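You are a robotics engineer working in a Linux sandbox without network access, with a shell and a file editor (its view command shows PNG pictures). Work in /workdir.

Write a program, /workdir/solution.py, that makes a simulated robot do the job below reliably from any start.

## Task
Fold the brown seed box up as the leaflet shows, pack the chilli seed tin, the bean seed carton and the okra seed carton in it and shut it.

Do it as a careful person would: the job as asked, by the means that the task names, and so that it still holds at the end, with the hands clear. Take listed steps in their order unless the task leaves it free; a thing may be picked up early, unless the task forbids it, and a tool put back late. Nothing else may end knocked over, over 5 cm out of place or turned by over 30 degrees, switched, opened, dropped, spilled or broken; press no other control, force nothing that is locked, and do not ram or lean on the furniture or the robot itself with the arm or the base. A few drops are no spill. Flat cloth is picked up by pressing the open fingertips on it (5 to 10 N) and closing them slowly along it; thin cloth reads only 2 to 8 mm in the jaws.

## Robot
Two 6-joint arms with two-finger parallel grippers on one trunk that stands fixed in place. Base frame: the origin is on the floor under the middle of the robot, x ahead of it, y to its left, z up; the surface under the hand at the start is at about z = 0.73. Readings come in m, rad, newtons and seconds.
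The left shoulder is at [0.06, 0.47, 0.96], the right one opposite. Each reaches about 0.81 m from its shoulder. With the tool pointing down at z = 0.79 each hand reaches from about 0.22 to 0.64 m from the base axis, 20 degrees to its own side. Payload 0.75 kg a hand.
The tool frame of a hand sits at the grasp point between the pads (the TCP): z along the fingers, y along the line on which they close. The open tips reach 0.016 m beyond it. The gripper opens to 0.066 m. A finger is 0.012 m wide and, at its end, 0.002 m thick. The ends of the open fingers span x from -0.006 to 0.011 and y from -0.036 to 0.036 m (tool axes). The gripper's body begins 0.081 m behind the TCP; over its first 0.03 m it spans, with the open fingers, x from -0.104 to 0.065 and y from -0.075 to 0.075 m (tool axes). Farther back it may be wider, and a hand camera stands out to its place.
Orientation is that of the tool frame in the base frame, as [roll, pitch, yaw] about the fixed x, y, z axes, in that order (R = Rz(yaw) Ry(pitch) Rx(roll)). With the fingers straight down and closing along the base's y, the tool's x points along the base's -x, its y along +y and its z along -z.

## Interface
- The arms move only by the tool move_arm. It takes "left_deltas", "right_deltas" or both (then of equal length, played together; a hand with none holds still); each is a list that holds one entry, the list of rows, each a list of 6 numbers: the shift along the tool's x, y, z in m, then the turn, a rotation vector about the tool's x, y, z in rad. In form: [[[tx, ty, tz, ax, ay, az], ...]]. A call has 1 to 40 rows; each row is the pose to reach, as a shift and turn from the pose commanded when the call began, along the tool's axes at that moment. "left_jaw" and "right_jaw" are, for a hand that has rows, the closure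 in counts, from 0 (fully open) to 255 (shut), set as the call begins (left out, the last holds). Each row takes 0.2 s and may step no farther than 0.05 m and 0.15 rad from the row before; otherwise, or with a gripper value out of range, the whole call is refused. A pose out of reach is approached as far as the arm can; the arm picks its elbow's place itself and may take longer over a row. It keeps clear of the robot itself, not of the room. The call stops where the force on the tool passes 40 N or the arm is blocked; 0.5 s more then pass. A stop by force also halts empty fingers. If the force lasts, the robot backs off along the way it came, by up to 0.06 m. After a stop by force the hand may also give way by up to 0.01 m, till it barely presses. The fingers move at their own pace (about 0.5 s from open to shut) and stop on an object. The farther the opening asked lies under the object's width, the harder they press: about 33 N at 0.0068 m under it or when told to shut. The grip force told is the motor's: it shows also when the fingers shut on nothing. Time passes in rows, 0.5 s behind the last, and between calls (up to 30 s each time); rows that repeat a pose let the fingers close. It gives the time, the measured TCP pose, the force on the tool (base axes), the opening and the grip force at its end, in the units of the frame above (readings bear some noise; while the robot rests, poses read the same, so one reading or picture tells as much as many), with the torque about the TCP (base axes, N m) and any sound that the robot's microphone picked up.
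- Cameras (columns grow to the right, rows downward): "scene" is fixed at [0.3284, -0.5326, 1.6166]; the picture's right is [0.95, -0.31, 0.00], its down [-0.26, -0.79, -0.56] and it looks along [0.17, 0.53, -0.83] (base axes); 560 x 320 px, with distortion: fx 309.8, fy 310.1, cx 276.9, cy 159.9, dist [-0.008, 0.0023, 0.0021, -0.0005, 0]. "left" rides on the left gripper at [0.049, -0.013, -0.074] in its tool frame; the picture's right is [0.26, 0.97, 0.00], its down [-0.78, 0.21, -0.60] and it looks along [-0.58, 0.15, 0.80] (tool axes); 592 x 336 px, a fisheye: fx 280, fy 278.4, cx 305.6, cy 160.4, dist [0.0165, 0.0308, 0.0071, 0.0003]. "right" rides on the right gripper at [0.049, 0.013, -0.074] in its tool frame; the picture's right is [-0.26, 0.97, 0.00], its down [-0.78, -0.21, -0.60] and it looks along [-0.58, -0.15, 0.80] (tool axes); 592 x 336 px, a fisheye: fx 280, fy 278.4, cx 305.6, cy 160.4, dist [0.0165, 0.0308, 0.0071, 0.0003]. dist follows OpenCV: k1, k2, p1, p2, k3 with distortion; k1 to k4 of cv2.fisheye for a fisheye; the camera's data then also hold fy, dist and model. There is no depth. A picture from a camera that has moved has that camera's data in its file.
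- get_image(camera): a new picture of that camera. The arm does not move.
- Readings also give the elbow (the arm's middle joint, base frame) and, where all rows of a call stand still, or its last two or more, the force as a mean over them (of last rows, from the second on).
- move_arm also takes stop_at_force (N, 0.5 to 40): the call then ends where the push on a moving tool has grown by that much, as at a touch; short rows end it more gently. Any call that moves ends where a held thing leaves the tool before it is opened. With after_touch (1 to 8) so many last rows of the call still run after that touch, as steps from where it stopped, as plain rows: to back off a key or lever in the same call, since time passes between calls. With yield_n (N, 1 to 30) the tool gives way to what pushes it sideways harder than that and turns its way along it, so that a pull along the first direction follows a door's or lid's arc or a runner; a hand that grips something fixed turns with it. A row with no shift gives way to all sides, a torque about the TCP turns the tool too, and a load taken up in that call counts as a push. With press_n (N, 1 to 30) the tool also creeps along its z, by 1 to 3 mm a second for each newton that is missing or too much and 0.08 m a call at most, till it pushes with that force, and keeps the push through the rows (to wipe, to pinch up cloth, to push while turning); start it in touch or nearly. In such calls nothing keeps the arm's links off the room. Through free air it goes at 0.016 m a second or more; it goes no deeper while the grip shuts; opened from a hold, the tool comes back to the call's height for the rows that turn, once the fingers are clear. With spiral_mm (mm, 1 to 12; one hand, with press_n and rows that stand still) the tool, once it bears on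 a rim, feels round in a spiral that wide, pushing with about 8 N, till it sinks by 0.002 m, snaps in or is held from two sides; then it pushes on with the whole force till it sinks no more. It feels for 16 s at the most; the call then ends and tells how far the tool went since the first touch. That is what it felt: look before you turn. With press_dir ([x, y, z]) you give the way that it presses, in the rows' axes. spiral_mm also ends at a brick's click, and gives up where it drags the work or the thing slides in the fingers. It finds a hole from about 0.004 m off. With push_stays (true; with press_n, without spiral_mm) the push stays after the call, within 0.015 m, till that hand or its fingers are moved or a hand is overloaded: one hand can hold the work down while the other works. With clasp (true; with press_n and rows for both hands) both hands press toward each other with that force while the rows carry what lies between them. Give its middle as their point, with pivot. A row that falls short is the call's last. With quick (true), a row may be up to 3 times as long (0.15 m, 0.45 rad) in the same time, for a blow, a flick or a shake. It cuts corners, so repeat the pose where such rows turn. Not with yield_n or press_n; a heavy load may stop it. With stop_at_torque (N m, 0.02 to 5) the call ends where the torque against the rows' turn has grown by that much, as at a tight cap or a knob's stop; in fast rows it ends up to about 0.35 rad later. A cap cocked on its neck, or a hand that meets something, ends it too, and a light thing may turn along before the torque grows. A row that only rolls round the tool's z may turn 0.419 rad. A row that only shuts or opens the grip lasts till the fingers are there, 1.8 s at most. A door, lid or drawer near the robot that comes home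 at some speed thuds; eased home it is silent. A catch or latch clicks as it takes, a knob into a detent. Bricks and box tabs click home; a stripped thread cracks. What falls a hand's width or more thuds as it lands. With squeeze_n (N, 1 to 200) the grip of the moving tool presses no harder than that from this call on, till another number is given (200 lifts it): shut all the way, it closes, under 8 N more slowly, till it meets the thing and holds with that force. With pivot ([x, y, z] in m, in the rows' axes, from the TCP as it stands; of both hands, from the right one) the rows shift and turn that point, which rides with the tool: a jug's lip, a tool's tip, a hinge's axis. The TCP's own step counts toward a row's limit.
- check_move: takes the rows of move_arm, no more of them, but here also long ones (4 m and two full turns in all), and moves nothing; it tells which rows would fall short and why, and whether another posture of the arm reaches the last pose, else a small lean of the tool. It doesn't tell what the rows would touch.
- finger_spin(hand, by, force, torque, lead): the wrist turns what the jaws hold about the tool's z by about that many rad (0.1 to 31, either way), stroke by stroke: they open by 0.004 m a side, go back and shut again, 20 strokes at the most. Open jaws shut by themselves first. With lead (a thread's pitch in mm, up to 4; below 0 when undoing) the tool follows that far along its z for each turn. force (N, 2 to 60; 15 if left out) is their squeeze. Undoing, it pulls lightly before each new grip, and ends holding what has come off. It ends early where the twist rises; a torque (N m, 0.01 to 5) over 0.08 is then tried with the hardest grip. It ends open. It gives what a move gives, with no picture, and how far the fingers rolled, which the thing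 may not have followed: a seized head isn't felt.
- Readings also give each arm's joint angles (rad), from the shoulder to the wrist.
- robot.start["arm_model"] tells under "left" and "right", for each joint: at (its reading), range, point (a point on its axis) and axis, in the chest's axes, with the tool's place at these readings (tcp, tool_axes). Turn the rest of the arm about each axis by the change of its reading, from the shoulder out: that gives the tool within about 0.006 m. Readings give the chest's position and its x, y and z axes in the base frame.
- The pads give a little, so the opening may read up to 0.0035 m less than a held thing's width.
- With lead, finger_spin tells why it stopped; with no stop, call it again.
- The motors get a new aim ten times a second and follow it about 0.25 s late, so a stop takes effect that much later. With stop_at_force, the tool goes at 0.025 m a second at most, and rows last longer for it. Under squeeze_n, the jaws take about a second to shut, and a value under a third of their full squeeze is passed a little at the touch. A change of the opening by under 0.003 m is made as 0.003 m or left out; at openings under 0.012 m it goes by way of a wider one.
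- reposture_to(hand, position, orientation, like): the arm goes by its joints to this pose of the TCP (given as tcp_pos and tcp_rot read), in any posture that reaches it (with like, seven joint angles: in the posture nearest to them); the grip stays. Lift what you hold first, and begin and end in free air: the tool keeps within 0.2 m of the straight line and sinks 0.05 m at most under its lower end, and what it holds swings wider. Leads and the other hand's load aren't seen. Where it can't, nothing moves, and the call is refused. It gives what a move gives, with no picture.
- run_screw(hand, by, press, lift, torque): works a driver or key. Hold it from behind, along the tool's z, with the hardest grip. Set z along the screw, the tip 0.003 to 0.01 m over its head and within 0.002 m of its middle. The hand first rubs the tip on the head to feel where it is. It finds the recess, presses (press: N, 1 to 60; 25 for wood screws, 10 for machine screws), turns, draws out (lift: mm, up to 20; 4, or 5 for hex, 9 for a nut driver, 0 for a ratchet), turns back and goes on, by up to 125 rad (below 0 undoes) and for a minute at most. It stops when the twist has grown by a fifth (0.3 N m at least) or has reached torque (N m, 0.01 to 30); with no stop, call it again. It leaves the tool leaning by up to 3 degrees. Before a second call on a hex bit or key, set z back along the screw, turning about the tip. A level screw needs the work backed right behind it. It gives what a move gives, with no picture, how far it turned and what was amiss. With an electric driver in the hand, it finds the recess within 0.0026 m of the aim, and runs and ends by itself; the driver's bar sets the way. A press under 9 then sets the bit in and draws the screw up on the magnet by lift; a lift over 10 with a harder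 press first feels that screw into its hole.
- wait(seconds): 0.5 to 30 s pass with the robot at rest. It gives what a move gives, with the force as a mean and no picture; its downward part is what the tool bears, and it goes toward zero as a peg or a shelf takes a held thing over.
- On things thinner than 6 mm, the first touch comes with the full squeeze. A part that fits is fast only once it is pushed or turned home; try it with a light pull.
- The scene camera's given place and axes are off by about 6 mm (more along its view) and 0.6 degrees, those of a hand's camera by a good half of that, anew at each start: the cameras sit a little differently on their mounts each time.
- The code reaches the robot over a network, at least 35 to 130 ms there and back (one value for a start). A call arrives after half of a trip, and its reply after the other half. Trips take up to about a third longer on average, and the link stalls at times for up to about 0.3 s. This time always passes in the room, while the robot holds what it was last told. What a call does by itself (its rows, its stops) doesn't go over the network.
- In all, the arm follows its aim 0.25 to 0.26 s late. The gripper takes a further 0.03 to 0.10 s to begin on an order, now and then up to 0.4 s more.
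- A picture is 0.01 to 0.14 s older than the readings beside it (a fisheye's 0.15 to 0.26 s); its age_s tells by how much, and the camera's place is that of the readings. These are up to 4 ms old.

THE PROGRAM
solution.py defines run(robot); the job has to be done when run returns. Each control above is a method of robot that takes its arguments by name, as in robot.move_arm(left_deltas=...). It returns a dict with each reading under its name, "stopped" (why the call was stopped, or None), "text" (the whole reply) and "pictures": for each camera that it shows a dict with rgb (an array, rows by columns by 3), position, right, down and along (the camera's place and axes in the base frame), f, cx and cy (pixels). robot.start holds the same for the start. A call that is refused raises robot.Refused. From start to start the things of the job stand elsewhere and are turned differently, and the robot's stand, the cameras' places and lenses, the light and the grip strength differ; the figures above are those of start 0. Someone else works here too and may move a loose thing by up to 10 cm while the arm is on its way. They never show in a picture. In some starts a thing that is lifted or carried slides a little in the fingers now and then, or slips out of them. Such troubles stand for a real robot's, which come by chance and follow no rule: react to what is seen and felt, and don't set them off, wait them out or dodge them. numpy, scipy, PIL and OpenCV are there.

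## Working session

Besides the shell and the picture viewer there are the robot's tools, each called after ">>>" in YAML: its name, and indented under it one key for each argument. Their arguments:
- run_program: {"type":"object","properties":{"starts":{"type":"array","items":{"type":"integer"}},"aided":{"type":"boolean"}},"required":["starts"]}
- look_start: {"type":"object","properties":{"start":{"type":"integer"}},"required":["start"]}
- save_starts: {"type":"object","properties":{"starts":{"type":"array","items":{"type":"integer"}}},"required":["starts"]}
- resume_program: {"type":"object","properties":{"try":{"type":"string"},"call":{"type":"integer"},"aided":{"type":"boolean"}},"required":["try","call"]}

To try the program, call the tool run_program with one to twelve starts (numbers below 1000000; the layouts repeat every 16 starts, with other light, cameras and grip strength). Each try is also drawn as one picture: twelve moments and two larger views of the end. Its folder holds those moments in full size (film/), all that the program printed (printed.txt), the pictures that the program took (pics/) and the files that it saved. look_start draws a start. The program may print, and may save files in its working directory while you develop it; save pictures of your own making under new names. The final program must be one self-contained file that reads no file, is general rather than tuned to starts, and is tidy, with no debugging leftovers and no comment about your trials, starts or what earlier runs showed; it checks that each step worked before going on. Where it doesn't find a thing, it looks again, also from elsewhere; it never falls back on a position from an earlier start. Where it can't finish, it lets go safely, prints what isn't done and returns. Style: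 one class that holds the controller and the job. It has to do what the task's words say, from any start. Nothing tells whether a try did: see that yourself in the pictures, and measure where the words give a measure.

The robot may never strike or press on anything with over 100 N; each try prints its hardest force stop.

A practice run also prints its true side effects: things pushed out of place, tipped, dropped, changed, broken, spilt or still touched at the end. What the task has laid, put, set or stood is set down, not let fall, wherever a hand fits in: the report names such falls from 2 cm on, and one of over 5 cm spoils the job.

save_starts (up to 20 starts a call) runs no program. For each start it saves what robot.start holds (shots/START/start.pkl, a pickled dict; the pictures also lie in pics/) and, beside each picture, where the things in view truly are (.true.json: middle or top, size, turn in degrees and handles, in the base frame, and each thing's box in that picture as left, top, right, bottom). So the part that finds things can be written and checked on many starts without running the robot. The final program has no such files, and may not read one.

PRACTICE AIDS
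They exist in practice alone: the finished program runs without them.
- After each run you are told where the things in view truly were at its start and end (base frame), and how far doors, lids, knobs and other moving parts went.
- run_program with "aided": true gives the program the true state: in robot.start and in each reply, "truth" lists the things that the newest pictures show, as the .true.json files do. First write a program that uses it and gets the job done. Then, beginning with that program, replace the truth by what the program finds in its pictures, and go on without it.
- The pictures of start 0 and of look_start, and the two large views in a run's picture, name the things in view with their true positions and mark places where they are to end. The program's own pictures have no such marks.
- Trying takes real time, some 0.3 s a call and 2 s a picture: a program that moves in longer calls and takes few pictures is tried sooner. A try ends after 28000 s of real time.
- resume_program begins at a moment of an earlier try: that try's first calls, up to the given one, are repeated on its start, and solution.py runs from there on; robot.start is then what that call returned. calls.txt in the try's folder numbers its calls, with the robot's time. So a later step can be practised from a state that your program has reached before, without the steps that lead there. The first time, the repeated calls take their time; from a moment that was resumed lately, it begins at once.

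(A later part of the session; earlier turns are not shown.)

```bash
cd /workdir; cat src/p5.py src/p6.py
```

```text
    # ---------------------------------------------------------------- moving the box about

    def crowding(self, poses, outline):
        """A penalty for each pose at which the outline comes near another thing."""
        points = [self.obstacles]
        for name, seen in self.items.items():
            if seen:
                rim = COMPASS[::3] if ITEMS[name].round else np.clip(COMPASS[::3] * 2, -1, 1)
                points.append(seen.place + rim * ITEMS[name].size[:2] / 2 @ rot(Z * seen.yaw).T[:2])
        return np.maximum(0, 25 - clearance(poses, outline, np.vstack(points))) ** 2

    def free_site(self, site, outline):
        """The pose nearest to the site at which the outline keeps clear of other things."""
        shifts = vec(*itertools.product(range(-40, 41, 5), range(-80, 81, 10), range(-15, 16, 3)))
        costs = ((shifts / (4, 8, 2)) ** 2).sum(1) + self.crowding(site + shifts, outline) / 3
        return site + shifts[costs.argmin()]

    def plan_slide(self, goal):
        """Poses that turn the blank evenly toward the goal while its middle steers round the other things."""
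        turn = wrap(goal[2] - self.pose[2])
        count = int(max(abs(turn) / 5, np.linalg.norm((goal - self.pose)[:2]) / 15)) + 2
        places = self.pose[:2] + vec(*itertools.product(range(-200, 201, 10), repeat=2))
        places = places[(np.abs(places - goal[:2]) < np.abs(self.pose - goal)[:2] + 80).all(1)]
        strides = ((places[:, None] - places) ** 2).sum(2) / 10
        overhang = np.maximum(0, self.table_edge + 50 - places[:, 0]) ** 2
        costs, stages = ((places - self.pose[:2]) ** 2).sum(1) * 1e3, []
        for yaw in self.pose[2] + np.linspace(0, turn, count)[:-1]:
            poses = np.c_[places, np.full(len(places), yaw)]
            totals = costs + self.crowding(poses, FLAT) + overhang + strides
            stages.append((poses, totals.argmin(1)))
            costs = totals.min(1)
        path, index = [vec(*goal[:2], self.pose[2] + turn)], ((places - goal[:2]) ** 2).sum(1).argmin()
        for poses, best in stages[::-1]:
            index = best[index]
            path.insert(0, poses[index])
        return path

    def press_spots(self, path):
        """For each hand a spot of the blank that it reaches all along the path, the two well apart; or None."""
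        spots = vec(*itertools.product((-70, -35, 0, 35, 70), (-150, -95, -50, 0, 50, 95, 140, 190, 235), [3]),
                    *itertools.product((-115, 115), (-95, -50, 0, 50, 95), [3]))
        tracks = np.array([spots @ rot(Z * pose[2]).T + vec(*pose[:2], 0) for pose in path])
        handy = {}
        for s, arm in self.arms.items():
            stretch = np.linalg.norm((tracks - arm.points[1])[..., :2], axis=2)
            handy[s] = ((tracks[..., 0] > max(self.table_edge + 10, 270)) & (np.abs(stretch - 485) < 145)).all(0)
        beside = (tracks[:, :, None, 1] - tracks[:, None, :, 1]).min(0)
        apart = np.linalg.norm(spots[:, None] - spots, axis=2)
        scores = (np.minimum(apart, 300) + beside / 5) * np.outer(handy[LEFT], handy[RIGHT]) * (beside > 140)
        left, right = np.unravel_index(scores.argmax(), scores.shape)
        return {LEFT: tracks[:, left], RIGHT: tracks[:, right]} if scores.max() > 230 else None

    def slide(self, goal):
        """Slides the flat blank one stage toward the goal, under a fingertip of each hand."""
        path = self.plan_slide(goal)[:13]
        tracks = next(filter(None, (self.press_spots(path[:end]) for end in range(len(path), 1, -1))), None)
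        if not tracks:
            raise RuntimeError("the blank is out of reach")
        axes = {s: self.at(s, np.zeros(3), tool(20, lean=8), pose=vec(0, 0, -90))[1] for s in HANDS}
        with self.checked(toward=20):
            self.travel({s: (tracks[s][0] + 70 * Z, axes[s], np.zeros(3)) for s in HANDS}, dict.fromkeys(HANDS, 0))
            for s in HANDS:
                self.pin(s, 16)
            self.move({s: [(point, axes[s], 6.5 * unit(point - before + 1e-6) - 16 * Z)
                           for before, point in zip(track, track[1:])] for s, track in tracks.items()}, step=10)
            self.pose = path[len(tracks[LEFT]) - 1]
            self.rise(*HANDS, height=60)

    def lay_out(self):
        """Brings the blank to where both hands can work on it."""
        goal = self.free_site(TRAY_SITE, FLAT)
        self.achieve("turning the blank", lambda: np.all(np.abs(wrap(goal - self.pose)) < (12, 20, 5)),
                     lambda _: self.slide(goal), tries=8)

    def grip_front(self, tilt):
        """Takes the finished front wall between the left fingers. Gives the pose of that grip, so far lifted."""
        def grip(lift, pose=None):
            return self.at(LEFT, (3, -68, 25 + lift), tool(tilt, roll=90), pose=pose)

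        self.travel({LEFT: grip(70), RIGHT: self.at(RIGHT, (220, 60, 150), tool(20))}, {LEFT: 32, RIGHT: 0})
        self.go(LEFT, grip(0), settle=True)
        self.go(LEFT, grip(0), jaws=0, least=4)
        if not 4 < self.width(LEFT) < 14:
            raise RuntimeError("the front wall is not in the fingers")
        return grip

    def drag(self, grip, goal):
        """Draws the gripped box to the goal."""
        way = goal - self.pose
        way[2] = wrap(way[2])
        self.go(LEFT, grip(4), least=2)
        self.go(LEFT, *(grip(4, self.pose + way * t) for t in np.linspace(0, 1, int(abs(way[2]) / 8) + 2)),
                grip(0, goal), step=10)
        self.pose = vec(*goal)

    def bring_to(self, site):
        def act(_):
            with self.checked():
                self.drag(self.grip_front(6), goal)
                self.rise(LEFT, jaws=30)

        goal = self.free_site(site, corners_of(np.zeros(3), self.folds))
        self.achieve("moving the box", lambda: np.all(np.abs(wrap(goal - self.pose)) < (15, 20, 6)), act)

    # ---------------------------------------------------------------- folding the tray

    def raise_side(self, s, attempt):
        """Lifts a side off the table by the friction of one finger on its cut edge, and folds it up."""
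        def edge(angle, radius, inward=0, upward=0):
            point = vec(91.5, 0, 0.5) + radius * swing(X, angle) + 2 * X * (angle > 36)
            return self.finger(s, point, tool(np.interp(angle, (10, 60), (10, 40))), 30,
                               upward * swing(X, angle + 90) - inward * swing(X, angle))

        def beside(height):
            return self.finger(s, (146, 0, height), tool(10), 30)

        name, down, grip = f"{HANDS[s]} side", (4, 6, 3)[attempt % 3], min(14 + 2 * attempt, 19)
        with self.checked({name: (0, 90)}):
            self.travel({s: beside(70), -s: self.at(-s, (10, 0, 80), tool(26))}, {s: 30, -s: 0})
            self.go(s, beside(12), settle=True)
            self.pin(-s, 22)
            self.go(s, beside(4), edge(0, 53, 0, -down), edge(0, 47, 2, -down), edge(0, 47, grip, -down / 2), least=3)
            self.go(s, *(edge(a, 47, grip, 3 * (a / 36) ** 0.7) for a in (1, *range(2, 21, 2))), pace=3)
            self.go(s, edge(28, 46, grip * 0.7, 3), edge(36, 43, 4, 3), edge(50, 38, 0, 3),
                    *(edge(a, 36, 0, a / 18) for a in (65, 80, 95, 110)), edge(80, 38), edge(55, 42), edge(50, 60), least=3)
            self.folds[name] = 55
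            self.rise(s, -s)

    def overfold_sides(self, angles):
        """Presses both sides in against each other, so far past upright that they spring back to it."""
        def push(s, angle, force=0, radius=36):
            point = vec(91.5 + 1.5 * sin(angle), 0, 1.5) + radius * swing(X, angle) - 2.5 * swing(X, angle + 90)
            return self.at(s, point, tool(25), force * swing(X, angle + 90))

        with self.checked({f"{hand} side": (50, 110) for hand in HANDS.values()}):
            self.travel({s: self.at(s, (142, 0, 80), tool(25)) for s in HANDS}, dict.fromkeys(HANDS, 0))
            self.move({s: [push(s, 25, radius=55)] for s in HANDS}, settle=True)
            self.move({s: [push(s, a, np.interp(a, (50, 130, 145, 155), (0, 6, 9, 13)))
                           for a in np.minimum(np.linspace(35, max(angles.values()), 18), angles[s])] for s in HANDS})
            self.wait(6)
            self.move({s: [push(s, a) for a in np.linspace(angles[s] - 10, 60, 9)] for s in HANDS})
            self.folds.update({f"{hand} side": 87 for hand in HANDS.values()})
            self.rise(*HANDS)

    def fold_sides(self):
        sides = {s: f"{hand} side" for s, hand in HANDS.items()}
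        for s, name in sides.items():
            self.achieve(f"lifting the {name}", lambda: self.folds[name] > 38, partial(self.raise_side, s), tries=7)
        angles = dict.fromkeys(HANDS, 142.0)

        def act(attempt):
            if attempt:
                for s, name in sides.items():
                    angles[s] = np.clip(angles[s] + (89 - self.folds[name]) / 0.42 - 2, 120, 162)
            self.overfold_sides(angles)

        self.achieve("setting the sides upright", lambda: min(self.folds[name] for name in sides.values()) > 87.5, act)

    def fold_ear(self, s, end, overfold):
        """Pinches an ear at the front (end -1) or the back (end 1) and swings it in, past square."""
        def pinch(angle, height=28):
            point = vec(91.5, 68 * end, 1.5) + rot(3 * Y) @ (-40 * sin(angle), 40 * end * cos(angle), height)
            return self.at(s, point, tool(3, roll=180 + angle if end < 0 else -angle))

        name = f"{HANDS[s]} {'front' if end < 0 else 'back'} ear"
        start = self.folds[name]
        if s == LEFT:
            hover = self.at(RIGHT, (70, 175, 85), tool(30))
        else:
            hover = self.at(LEFT, (52, 108, 85), tool(24, 10)) if end < 0 else self.at(LEFT, (45, -105, 85), tool(24))
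        with self.checked({name: (-30, 120)}):
            self.travel({s: self.at(s, (170, 60 * end, 130), tool(12, roll=-90 + 60 * end)), -s: hover}, {s: 30, -s: 0})
            self.travel({s: pinch(start, 80)})
            self.go(s, pinch(start), settle=True)
            self.pin(-s, 14)
            self.go(s, pinch(start), jaws=0, least=3)
            self.go(s, *(pinch(a) for a in np.linspace(start, overfold, 15)))
            self.wait(4)
            self.go(s, *(pinch(a) for a in np.linspace(overfold, 92, 6)))
            self.folds[name] = 86
            self.rise(s, jaws=20)
            self.rise(-s)

    def fold_ears(self):
        for end, s in itertools.product((-1, 1), (RIGHT, LEFT)):
            name = f"{HANDS[s]} {'front' if end < 0 else 'back'} ear"
            self.achieve(f"folding the {name}", lambda: self.folds[name] > 78,
                         lambda attempt: self.fold_ear(s, end, 148 + 5 * attempt))

    def raise_front(self, _):
        """Tips the tray up by an ear so that a finger gets under the front wall, and folds that up."""
        def under(angle, x, off, force=0, radius=75):
            face = swing(-Y, angle + 90)
            return self.finger(LEFT, x * X + on_front(angle, 0, 0, radius - 55, off), fork(40, face), 30, force * face)

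        def ear(height):
            return self.at(RIGHT, (-52, -68 - 40 * cos(self.folds["left front ear"]), height), tool(22, roll=-87))

        with self.checked({"front wall": (0, 90)}):
            self.travel({LEFT: under(0, 140, 80)}, {LEFT: 30})
            self.travel({RIGHT: ear(88)}, {RIGHT: 25})
            self.move({RIGHT: [ear(28)], LEFT: [under(0, 112, 40), under(0, 107, 10)]}, settle=True)
            self.go(RIGHT, ear(28), jaws=0, least=4)
            self.go(RIGHT, ear(43), least=4)
            self.go(LEFT, under(0, 100, 1), under(0, 80, 1), least=3)
            self.go(RIGHT, ear(30), least=3)
            self.rise(RIGHT, height=85, jaws=20)
            self.go(RIGHT, self.at(RIGHT, (0, -15, 85), tool(20)), jaws=0)
            self.pin(RIGHT, 18)
            self.go(LEFT, *(under(a, 77, -5, min(3, 4 * (a / 90) ** 0.6)) for a in range(10, 86, 5)))
            self.wait(4)
            self.go(LEFT, *(under(a, 78, -4) for a in range(80, 44, -5)), under(45, 110, -4), under(60, 120, -4, radius=120))
            self.folds["front wall"] = 45
            self.rise(RIGHT)

    def crease_wall_top(self, _):
        """Pinches the narrow wall top and bends it over, so that the wall later rolls at the right crease first."""
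        def pinch(wall, top, along=-4, off=0):
            axes = tool(27, roll=90, lean=90 - wall - top - 6 * min(top / 20, 1))
            return self.at(LEFT, on_front(wall, top, 0, along, off), axes)

        def outside(height):
            return self.at(LEFT, (0, -135, height), tool(27, roll=90, lean=-5))

        with self.checked({"wall top": (0, 90)}):
            self.travel({LEFT: outside(115), RIGHT: self.at(RIGHT, (70, 112, 85), tool(28, 20))}, {LEFT: 40, RIGHT: 0})
            self.pin(RIGHT, 20)
            self.go(LEFT, outside(62), settle=True)
            self.go(LEFT, pinch(80, 0, 22, 17), step=10)
            self.go(LEFT, pinch(80, 0, 22), pinch(80, 0), jaws=16, least=3)
            self.go(LEFT, pinch(80, 0), jaws=0, least=4)
            self.go(LEFT, *(pinch(np.interp(a, (23, 64), (80, 48)), a) for a in range(0, 93, 4)))
            self.wait(5)
            self.go(LEFT, *(pinch(48, a) for a in range(86, 49, -6)))
            self.go(LEFT, pinch(48, 50), pinch(48, 50, 65), jaws=25, least=4)
            self.folds.update({"front wall": 46, "wall top": 51})
            self.rise(LEFT, RIGHT)

    def roll_front(self, _):
        """Rolls the inner wall over the ears with one finger, then squeezes both walls till the tabs click."""
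        def push(wall, top, total, along=33, gap=0):
            axes = tool(14, roll=90)
            force = np.interp(total, (105, 150, 200, 250), (0, 3, 7, 8)) * (gap == 0) * swing(-Y, total + 90)
            point = 22 * X + on_front(wall, top, total - wall - top, along, -gap - 1.5 - 2.5 * max(0, sin(total)))
            return self.finger(LEFT, point, axes, -48, force)

        def squeeze(lean):
            return self.at(LEFT, (22, -68, 19), tool(14, roll=90, lean=lean))

        wall, top = self.folds["front wall"], self.folds["wall top"]
        total = wall + top + self.folds["inner wall"]
        with self.checked({"front wall": (40, 95), "wall top": (30, 100), "inner wall": (0, 110)}):
            self.travel({LEFT: self.at(LEFT, (22, -135, 125), tool(14, roll=90)),
                         RIGHT: self.at(RIGHT, (46, 18, 85), tool(18))}, {LEFT: 48, RIGHT: 0})
            self.pin(RIGHT, 20)
            self.go(LEFT, push(wall, top, total, gap=16), settle=True)
            self.go(LEFT, *(push(*row) for row in np.linspace((wall, top, total), (89, 65, total + 56), 9)))
            self.go(LEFT, *(push(*row) for row in np.linspace((89, 65, total + 56, 33), (89, 92, 200, 33), 8)))
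            self.go(LEFT, *(push(*row) for row in np.linspace((89, 92, 200, 33), (89, 92, 235, 35), 8)))
            self.move({LEFT: [squeeze(0)], RIGHT: [(*self.arms[RIGHT].aim[:2], -8 * Z)]}, {LEFT: 30}, least=3)
            self.go(LEFT, squeeze(0), jaws=18, least=2)
            self.go(LEFT, squeeze(0), jaws=0, least=3)
            self.folds.update({"front wall": 90, "wall top": 85, "inner wall": 95})
            for lean in (-8, -16, -24):
                if self.clicks < 2:
                    self.go(LEFT, squeeze(lean), least=5, hold=1)
            self.go(LEFT, squeeze(0), least=2)
            self.rise(LEFT, jaws=30)
            self.rise(RIGHT)

    def fold_front(self):
        self.achieve("raising the front wall", lambda: self.folds["front wall"] > 35, self.raise_front)

    def fold_top(self):
        self.achieve("creasing the wall top", lambda: self.folds["wall top"] > 30, self.crease_wall_top, tries=1)

    def lock_front(self):
        self.achieve("locking the front wall", lambda: self.clicks >= 2, self.roll_front, tries=1)
```

```bash
cd /workdir; cat src/p7.py src/p8.py src/p9.py dev.py
```

```text
    # ---------------------------------------------------------------- folding the lid

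    def float_lid(self, goal, attempt):
        """Tips the tray over the pinned lid. That sets the lid's crease, so that its rim then stands off the table."""
        def tipped(angle):
            hinge = vec(0, 119.5, 1.5)
            return self.at(LEFT, hinge + rot(-X * angle) @ (vec(3, -68, 25) - hinge), tool(14, roll=90, lean=-angle))

        with self.checked({"lid": (0, 40)}, toward=100):
            self.drag(self.grip_front(14), goal)
            self.go(RIGHT, self.at(RIGHT, (40, 150, 80), tool(25)))
            self.pin(RIGHT, 12)
            self.go(LEFT, *(tipped(a) for a in np.linspace(0, 42 + 4 * attempt, 8)))
            self.wait(3)
            self.go(LEFT, *(tipped(a) for a in (32, 22, 12)))
            self.rise(RIGHT)
            self.go(LEFT, tipped(6), tipped(0))
            self.folds["lid"] = 13
            self.rise(LEFT, jaws=30)

    def fold_flap(self, attempt):
        def under(angle, x, off, force=0, radius=28):
            point = vec(x, 252.5, 1.5) + radius * swing(Y, angle) + off * swing(Y, angle + 90)
            axes = fork(np.interp(angle, (60, 130), (46, 36)), swing(Y, min(angle, 85) + 90))
            return self.finger(RIGHT, point, axes, 64, force * swing(Y, angle + 90))

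        with self.checked({"flap": (0, 90)}, toward=100):
            self.travel({RIGHT: under(0, 128, 90), LEFT: self.at(LEFT, (15, 170, 90), tool(32, 45))}, {RIGHT: 64, LEFT: 0})
            self.move({RIGHT: [under(0, 130, 8)], LEFT: [self.at(LEFT, (15, 170, 35), tool(32, 45))]}, settle=True)
            self.go(LEFT, self.at(LEFT, (15, 170, 12), tool(32, 45)), least=2)
            self.go(RIGHT, under(0, 90, 2), under(0, 59, 1), least=3)
            self.go(LEFT, *(self.at(LEFT, (15, 170, 3), tool(32, 45), force) for force in (0, 22)), least=4)
            self.go(RIGHT, *(under(a, np.interp(a, (30, 90), (57, 54)), np.interp(a, (20, 50, 90), (-9, -7, -2)),
                                   np.interp(a, (15, 40, 100), (5, 4, 3.5))) for a in np.linspace(20, 100 + 10 * attempt, 16)))
            self.wait(5)
            self.go(RIGHT, *(under(a, 54, -4) for a in range(90, 44, -10)), under(45, 110, -4, radius=40), under(70, 110, -4, radius=90))
            self.folds["flap"] = 52
            self.rise(LEFT)

    def fold_wing(self, s, overfold):
        def under(x, z, force=0, tilt=46):
            return self.finger(s, (x, 200, z), tool(tilt, 0 if s == RIGHT else 15), 65, force)

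        def arc(angle, effort=0):
            force = effort * np.interp(angle, (0, 30, 90, 170), (0, 3, 5, 7)) * swing(X, angle + 90)
            return under(87 + 28 * cos(angle) + 2 * sin(angle), 28 * sin(angle) + max(0, -4 * cos(angle)), force,
                         np.interp(angle, (60, 130), (46, 36)))

        def holder(height, force=0):
            return self.at(-s, (20, 160, height), tool(30, 45 if s == RIGHT else 15), force)

        name = f"{HANDS[s]} wing"
        with self.checked({name: (0, 120)}, toward=100):
            self.travel({s: under(165, 90), -s: holder(100)}, {s: 60, -s: 0})
            self.move({s: [under(165, 10), under(150, 5)], -s: [holder(45)]}, settle=True)
            self.go(s, under(135, 2), under(113, 2), least=3)
            self.go(-s, holder(3), holder(3, 18), least=4)
            self.go(s, *(arc(a, 1) for a in np.linspace(20, overfold, 11)), least=2)
            self.wait(4)
            self.go(s, *(arc(a) for a in np.linspace(overfold, 70, 7)), under(115, 35), under(135, 85))
            self.folds[name] = 88
            self.rise(-s)

    def lift_lid(self):
        room = np.vstack([corners_of(np.zeros(3), self.folds), [(170, 375, 0), (100, 375, 0), (190, 200, 0), (-190, 200, 0)]])
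        goal = self.free_site(LID_SITE, room)
        self.achieve("creasing the lid", lambda: self.folds["lid"] + self.folds["back wall"] > 7, partial(self.float_lid, goal))

    def fold_lid(self):
        self.achieve("folding the flap", lambda: self.folds["flap"] > 42, self.fold_flap)
        for s in (RIGHT, LEFT):
            name = f"{HANDS[s]} wing"
            self.achieve(f"folding the {name}", lambda: self.folds[name] > 83, lambda attempt: self.fold_wing(s, 160 + 5 * attempt))

    def raise_back(self, _):
        """Folds the back wall up, with the lid as its lever."""
        def under(wall, lid, x, off, force=0):
            axes = fork(np.interp(wall + lid, (50, 105), (46, 36)), swing(Y, min(wall + lid, 85) + 90))
            return self.finger(RIGHT, x * X + on_lid(wall, lid, 95, off), axes, 60, force * swing(Y, wall + lid + 90))

        with self.checked({"back wall": (0, 70)}):
            self.travel({RIGHT: under(0, 0, 150, 90), LEFT: self.at(LEFT, (30, -32, 90), tool(18, 20, 90))}, {RIGHT: 60, LEFT: 0})
            self.go(RIGHT, under(0, 0, 150, 8), settle=True)
            self.pin(LEFT, 20)
            self.go(RIGHT, under(0, 0, 110, 1), under(0, 0, 75, 1), least=3)
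            self.go(RIGHT, *(under(a, 15, np.interp(a, (10, 70), (74, 68)), np.interp(a, (10, 70), (-9, -2)), 2) for a in np.linspace(0, 84, 18)))
            self.wait(4)
            self.go(RIGHT, *(under(a, 15, 68, -4) for a in range(80, 29, -10)), under(30, 15, 140, -4))
            self.folds.update({"back wall": 33, "lid": 15})
            self.rise(LEFT, RIGHT, height=130)

    def fold_back(self):
        self.bring_to(PACK_SITE)
        self.achieve("raising the back wall", lambda: self.folds["back wall"] > 22, self.raise_back)

    # ---------------------------------------------------------------- packing

    def above(self, s, place, height=130):
        """A pose from which the hand's camera has this place between the open fingers."""
        axes = self.at(s, np.zeros(3), tool(12, lean=np.interp(place[0], (300, 600), (-12, 8))), pose=vec(0, 0, -90))[1]
        return place + axes @ (25, 0, -height), axes, np.zeros(3)

    def locate(self, name):
        """Looks closely at an item where it was last seen, and over the whole table if it is not there."""
        spots = [vec(x, y, 0) for y in (-280, 300, -100, 100, -440, 440) for x in (350, 520)]
        seen = self.items[name]
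        if seen:
            spots.sort(key=lambda spot: np.linalg.norm(spot - seen.place))
        for spot in spots:
            for _ in range(3):
                if seen:
                    s, before = LEFT if seen.place[1] > 0 else RIGHT, seen.place
                    seen = self.items[name] = self.sight(self.photograph({s: self.above(s, before)}), name)
                    if seen and seen.misfit < 2.5 and np.linalg.norm(seen.place - before) < 25:
                        return s, seen
            self.stand_off()
            s = LEFT if spot[1] > 0 else RIGHT
            seen = self.sight(self.photograph({s: self.above(s, spot, 280)}), name)
        raise RuntimeError(f"the {name} was not found")

    def stand_off(self):
        self.travel({s: self.at(s, (230, 370, 170), tool(10), pose=vec(0, 0, -90)) for s in HANDS})

    def in_box(self, point):
        """A point of the world in the box frame."""
        return (point - vec(*self.pose[:2], 0)) @ rot(Z * self.pose[2])

    def transfer(self, name):
        """Picks an item up from the table and sets it down at its place in the box."""
        def pick(height):
            return seen.place + height * Z, axes, np.zeros(3)

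        def put(height, x=None):
            return self.at(s, (x or s * item.place[0], item.place[1], height), tool(18, roll=-90) if item.turn == 0 else tool(0))

        item = ITEMS[name]
        self.stand_off()
        s, seen = self.locate(name)
        twist = 0 if item.round else wrap(seen.yaw - self.pose[2] - item.turn, 180)
        axes = rot(Z * twist) @ put(0)[1]
        self.travel({s: pick(70)})
        self.go(s, pick(32), settle=True)
        self.go(s, pick(6), least=3)
        self.go(s, pick(6), jaws=0, least=8, squeeze_n=6)
        if abs(self.width(s) - item.size[1] + 1) > 4:
            raise RuntimeError(f"the {name} is not in the fingers")
        self.go(s, pick(34), least=2)
        self.go(s, put(34, 175), put(70, 175), put(70), put(25), step=20, settle=True)
        self.go(s, put(9), least=3)
        self.go(s, put(9), jaws=item.size[1] + 7, least=3, squeeze_n=200)
        self.go(s, put(100))
        self.items[name] = None

    def pack(self, name):
        def act(_):
            with self.checked():
                self.transfer(name)

        self.achieve(f"packing the {name}", lambda: self.items[name] is None, act)

    # ---------------------------------------------------------------- shutting

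    def close_lid(self, _):
        """The right hand brings the lid down from behind; the left steadies the box, then tucks the flap in."""
        def front(y, z, force=0, tilt=45):
            return self.at(LEFT, (0, y, z), tool(tilt, 90, 90), force)

        def behind(wall, lid, along, tilt, opening=OPEN, push=0, brace=0, off=-1.5):
            opening += 5 * (wall + lid + tilt < 180)
            return self.finger(RIGHT, on_lid(wall, lid, along, off), tool(tilt, -90), -opening,
                               push * swing(Y, wall + lid + 90) - brace * Y)

        def on_flap(lid, flap, push, gap=0):
            face = swing(Y, 180 + lid + flap)
            point = on_lid(90, lid, 133) + 24 * swing(Y, 90 + lid + flap) - (1.5 + gap + 4.9 * abs(sin(45 + lid + flap))) * face
            return front(*point[1:], push * face)

        with self.checked({"back wall": (20, 95), "lid": (0, 100)}):
            self.travel({LEFT: front(-100, 90), RIGHT: behind(15, 15, 150, 65, 0)}, {LEFT: OPEN, RIGHT: 0})
            self.go(LEFT, front(-90, 30), settle=True)
            self.go(LEFT, front(-77, 30), least=3)
            for *row, opening in ((25, 15, 122, 65, 0), (40, 17, 122, 65, 0), (55, 22, 120, 60, 33)):
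                self.go(RIGHT, behind(*row, opening, 1.6), jaws=opening, least=5)
            self.go(RIGHT, *(behind(*row, push=200 / row[2]) for row in (
                (70, 27, 105, 55), (85, 32, 80, 42), (90, 45, 66, 35), (90, 52, 60, 35), (90, 66, 56, 35))), jaws=OPEN, least=6)
            self.go(LEFT, front(-100, 35), front(-100, 80), on_flap(66, 50, 0, gap=8))
            tuck = ((66, 55, 1), (66, 70, 3), (66, 85, 4), (66, 105, 5), (72, 105, 5), (77, 103, 5))
            self.move({LEFT: [on_flap(*row) for row in tuck],
                       RIGHT: [behind(90, lid, 56, 68 - lid / 2, push=4, brace=0.7 * push) for lid, _, push in tuck]}, least=6)
            self.go(LEFT, front(-75, 62), front(-75, 100), front(-58, 90, tilt=20), least=3)
            self.move({LEFT: [front(-58, 53, force, 20) for force in (0, 6, 12)],
                       RIGHT: [behind(90, 90, 56, 24, brace=3, off=-5)]}, least=5)
            self.wait(5)
            self.folds.update({"back wall": 88, "lid": 92, "flap": 88})
            self.go(RIGHT, *(self.at(RIGHT, point, tool(24, -90)) for point in ((0, 70, 70), (0, 150, 150))), least=3)
            self.rise(LEFT, height=130)

    def shut(self):
        self.achieve("shutting the lid", lambda: self.folds["back wall"] + self.folds["lid"] > 176, self.close_lid, tries=1)

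    # ---------------------------------------------------------------- the job

    def steps(self):
        return [("find the things", self.survey), ("lay the blank out", self.lay_out), ("measure the arms", self.calibrate),
                ("fold the sides", self.fold_sides), ("fold the ears", self.fold_ears),
                ("fold the front wall", self.fold_front), ("crease", self.fold_top), ("lock", self.lock_front),
                ("lift lid", self.lift_lid), ("fold the wings and the flap", self.fold_lid), ("fold the back wall", self.fold_back),
                *((f"pack the {name}", partial(self.pack, name)) for name in ITEMS), ("turn", partial(self.bring_to, SHUT_SITE)), ("shut the lid", self.shut)]

    def run(self):
        steps = self.steps()
        for index, (_, step) in enumerate(steps):
            try:
                step()
            except RuntimeError as trouble:
                self.let_go()
                print(f"Gave up, as {trouble}. Not done: {', '.join(name for name, _ in steps[index:])}.")
                return
        print("The box is folded, packed and shut.")


def run(robot):
    SeedBoxJob(robot).run()


# ---- development harness
import pickle,sys,traceback,time
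np.set_printoptions(precision=1,suppress=True,linewidth=200)
def tname(n): return n.replace('brown seed box','').strip().replace('lid wing','wing').replace('lid flap','flap')
def short(n): return ''.join(w[0] for w in n.split())
class Tap:
    def __init__(s,r,n): s._r=r; s.start=r.start; s.Refused=r.Refused; s.n=n; s.T={}; s.log=[]; s.note(r.start)
    def note(s,o):
        s.T.update({tname(t['name']):dict(t,n=s.n) for t in o.get('truth',[])})
    def __getattr__(s,name):
        def f(**a):
            s.n+=1; o=getattr(s._r,name)(**a); s.note(o)
            if name!='get_image':
                x=[l[:160] for l in o['text'].split('\n') if not l.startswith(('left_','right_','chest','time','truth','stops so far')) and 'allow' not in l]
                if x: print(f'  NOTE #{s.n}',x)
            return o
        return f
def truth_state(T,since=-1):
    T={k:t for k,t in T.items() if t['n']>=since}
    f={k:T[k]['now'] for k in HINGES if k in T and 'now' in T[k]}
    if '' not in T: return None,f
    pose=vec(*np.array(T['']['centre'][:2])*1e3,T['']['yaw'])
    return pose,f
class Dev(SeedBoxJob):
    def snap(self,s):
        v=SeedBoxJob.snap(self,s); v.id=len(PICS)
        PICS.append(dict(s=s,joints=v.joints,png=cv2.imencode('.png',v.rgb)[1],n=self.robot.n,T=dict(self.robot.T),errors=self.arms[s].errors.copy())); return v
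    def play(self,rows,jaws,settle,**k):
        try: SeedBoxJob.play(self,rows,jaws,settle,**k)
        finally:
            if self.pose is not None:
                who=[f.name for f in traceback.extract_stack() if f.name not in('play','move','go','travel','<lambda>')][-1]
                B=rot(Z*self.pose[2]); o=vec(*self.pose[:2],0); F=lambda v:','.join(f'{x:.0f}' for x in v); line=f'#{self.robot.n} {who}'
                for s in rows:
                    p=self.tip(s)[0]; line+=f" | {HANDS[s][0]} {F((p-o)@B)} e {F((p-rows[s][-1][0])@B)} F {F(np.array(self.reply[HANDS[s]+'_contact_force'])@B)} w{self.width(s):.0f}"
                tp,tf=truth_state(self.robot.T,self.robot.n)
                if tp is not None: line+=f" | box {F((vec(*tp[:2],0)-o)@B[:,:2])},{wrap(tp[2]-self.pose[2]):.0f} t{self.robot.T['']['tilt']:.0f}"
                line+=' '+' '.join(f'{short(n)}={a:.0f}' for n,a in tf.items() if abs(a-SHOWN.get(n,0))>1.4 and not SHOWN.update({n:a}))
                TRACE.append(line)
    def compare(self,tag,since):
        tp,tf=truth_state(self.robot.T,since); o=f'  {tag} #{self.robot.n} {self.pose}'
        if tp is not None: o+=f' err {vec(*(self.pose-tp)[:2],wrap(self.pose[2]-tp[2]))}'
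        for n,a in self.folds.items():
            if abs(a-SEEN.get(n,0))>1.5 or abs(a-tf.get(n,a))>3:
                SEEN[n]=a; o+=f' {short(n)}={a:.0f}'+(f'({tf[n]:.0f})' if n in tf else '')+('!' if abs(a-tf.get(n,a))>5 else '')
        print(o)
    def state(self): return {k:v for k,v in self.__dict__.items() if k not in('robot','reply','views')}
    def interpret(self,views,doubts):
        rec=dict(ids=[v.id for v in views],pose=self.pose.copy(),folds=dict(self.folds),doubts=doubts,n=self.robot.n); since=PICS[views[0].id]['n']
        q=SeedBoxJob.interpret(self,views,doubts); rec.update(out=(self.pose.copy(),dict(self.folds),q),truth=truth_state(self.robot.T,since)); LOOKS.append(rec)
        self.compare(f'look{len(LOOKS)-1} q{q:.2f}',since)
        if OPT.get('truth'): self.folds.update(rec['truth'][1]); q=max(0.9,self.fit(views,(10,5,3)))
        return q
    def steps(self):
        def wrapped(i,name,f):
            def g():
                import zlib
                print(f'STEP {i} {name} #{self.robot.n} t={self.reply["time_s"]:.0f}'); open(f'keep{i}.pkl','wb').write(zlib.compress(pickle.dumps((i,self.robot.n,self.state()))))
                r=f()
                if r is not None: self.compare(f'-> {r}',-1)
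            return name,g
        return [wrapped(i,*x) for i,x in enumerate(SeedBoxJob.steps(self))][OPT.get('first',0):OPT.get('last',99)+1]
def run(robot):
    global PICS,LOOKS,TRACE,SHOWN,SEEN
    import zlib
    PICS,LOOKS,TRACE,SHOWN,SEEN=[],[],[],{},{}
    if KEPT:
        i,n,st=pickle.loads(zlib.decompress(KEPT)); OPT['first']=i; j=Dev.__new__(Dev); j.__dict__.update(st); j.robot=Tap(robot,n); j.views=[]; j.wait(0.5)
    else: j=Dev(Tap(robot,0))
    o=sys.stdout; sys.stdout=open('out.txt','w')
    try: j.run()
    except Exception: traceback.print_exc(file=sys.stdout,limit=-4)
    finally:
        print('END',j.robot.n,j.reply['time_s'],' '.join(f'{short(n)}={a:.0f}' for n,a in truth_state(j.robot.T)[1].items() if abs(a)>1))
        sys.stdout.close(); sys.stdout=o; open('trace.txt','w').write('\n'.join(TRACE)+'\n')
        pickle.dump(dict(pics=PICS,looks=LOOKS,state=j.state()),open('log.pkl','wb'))
```

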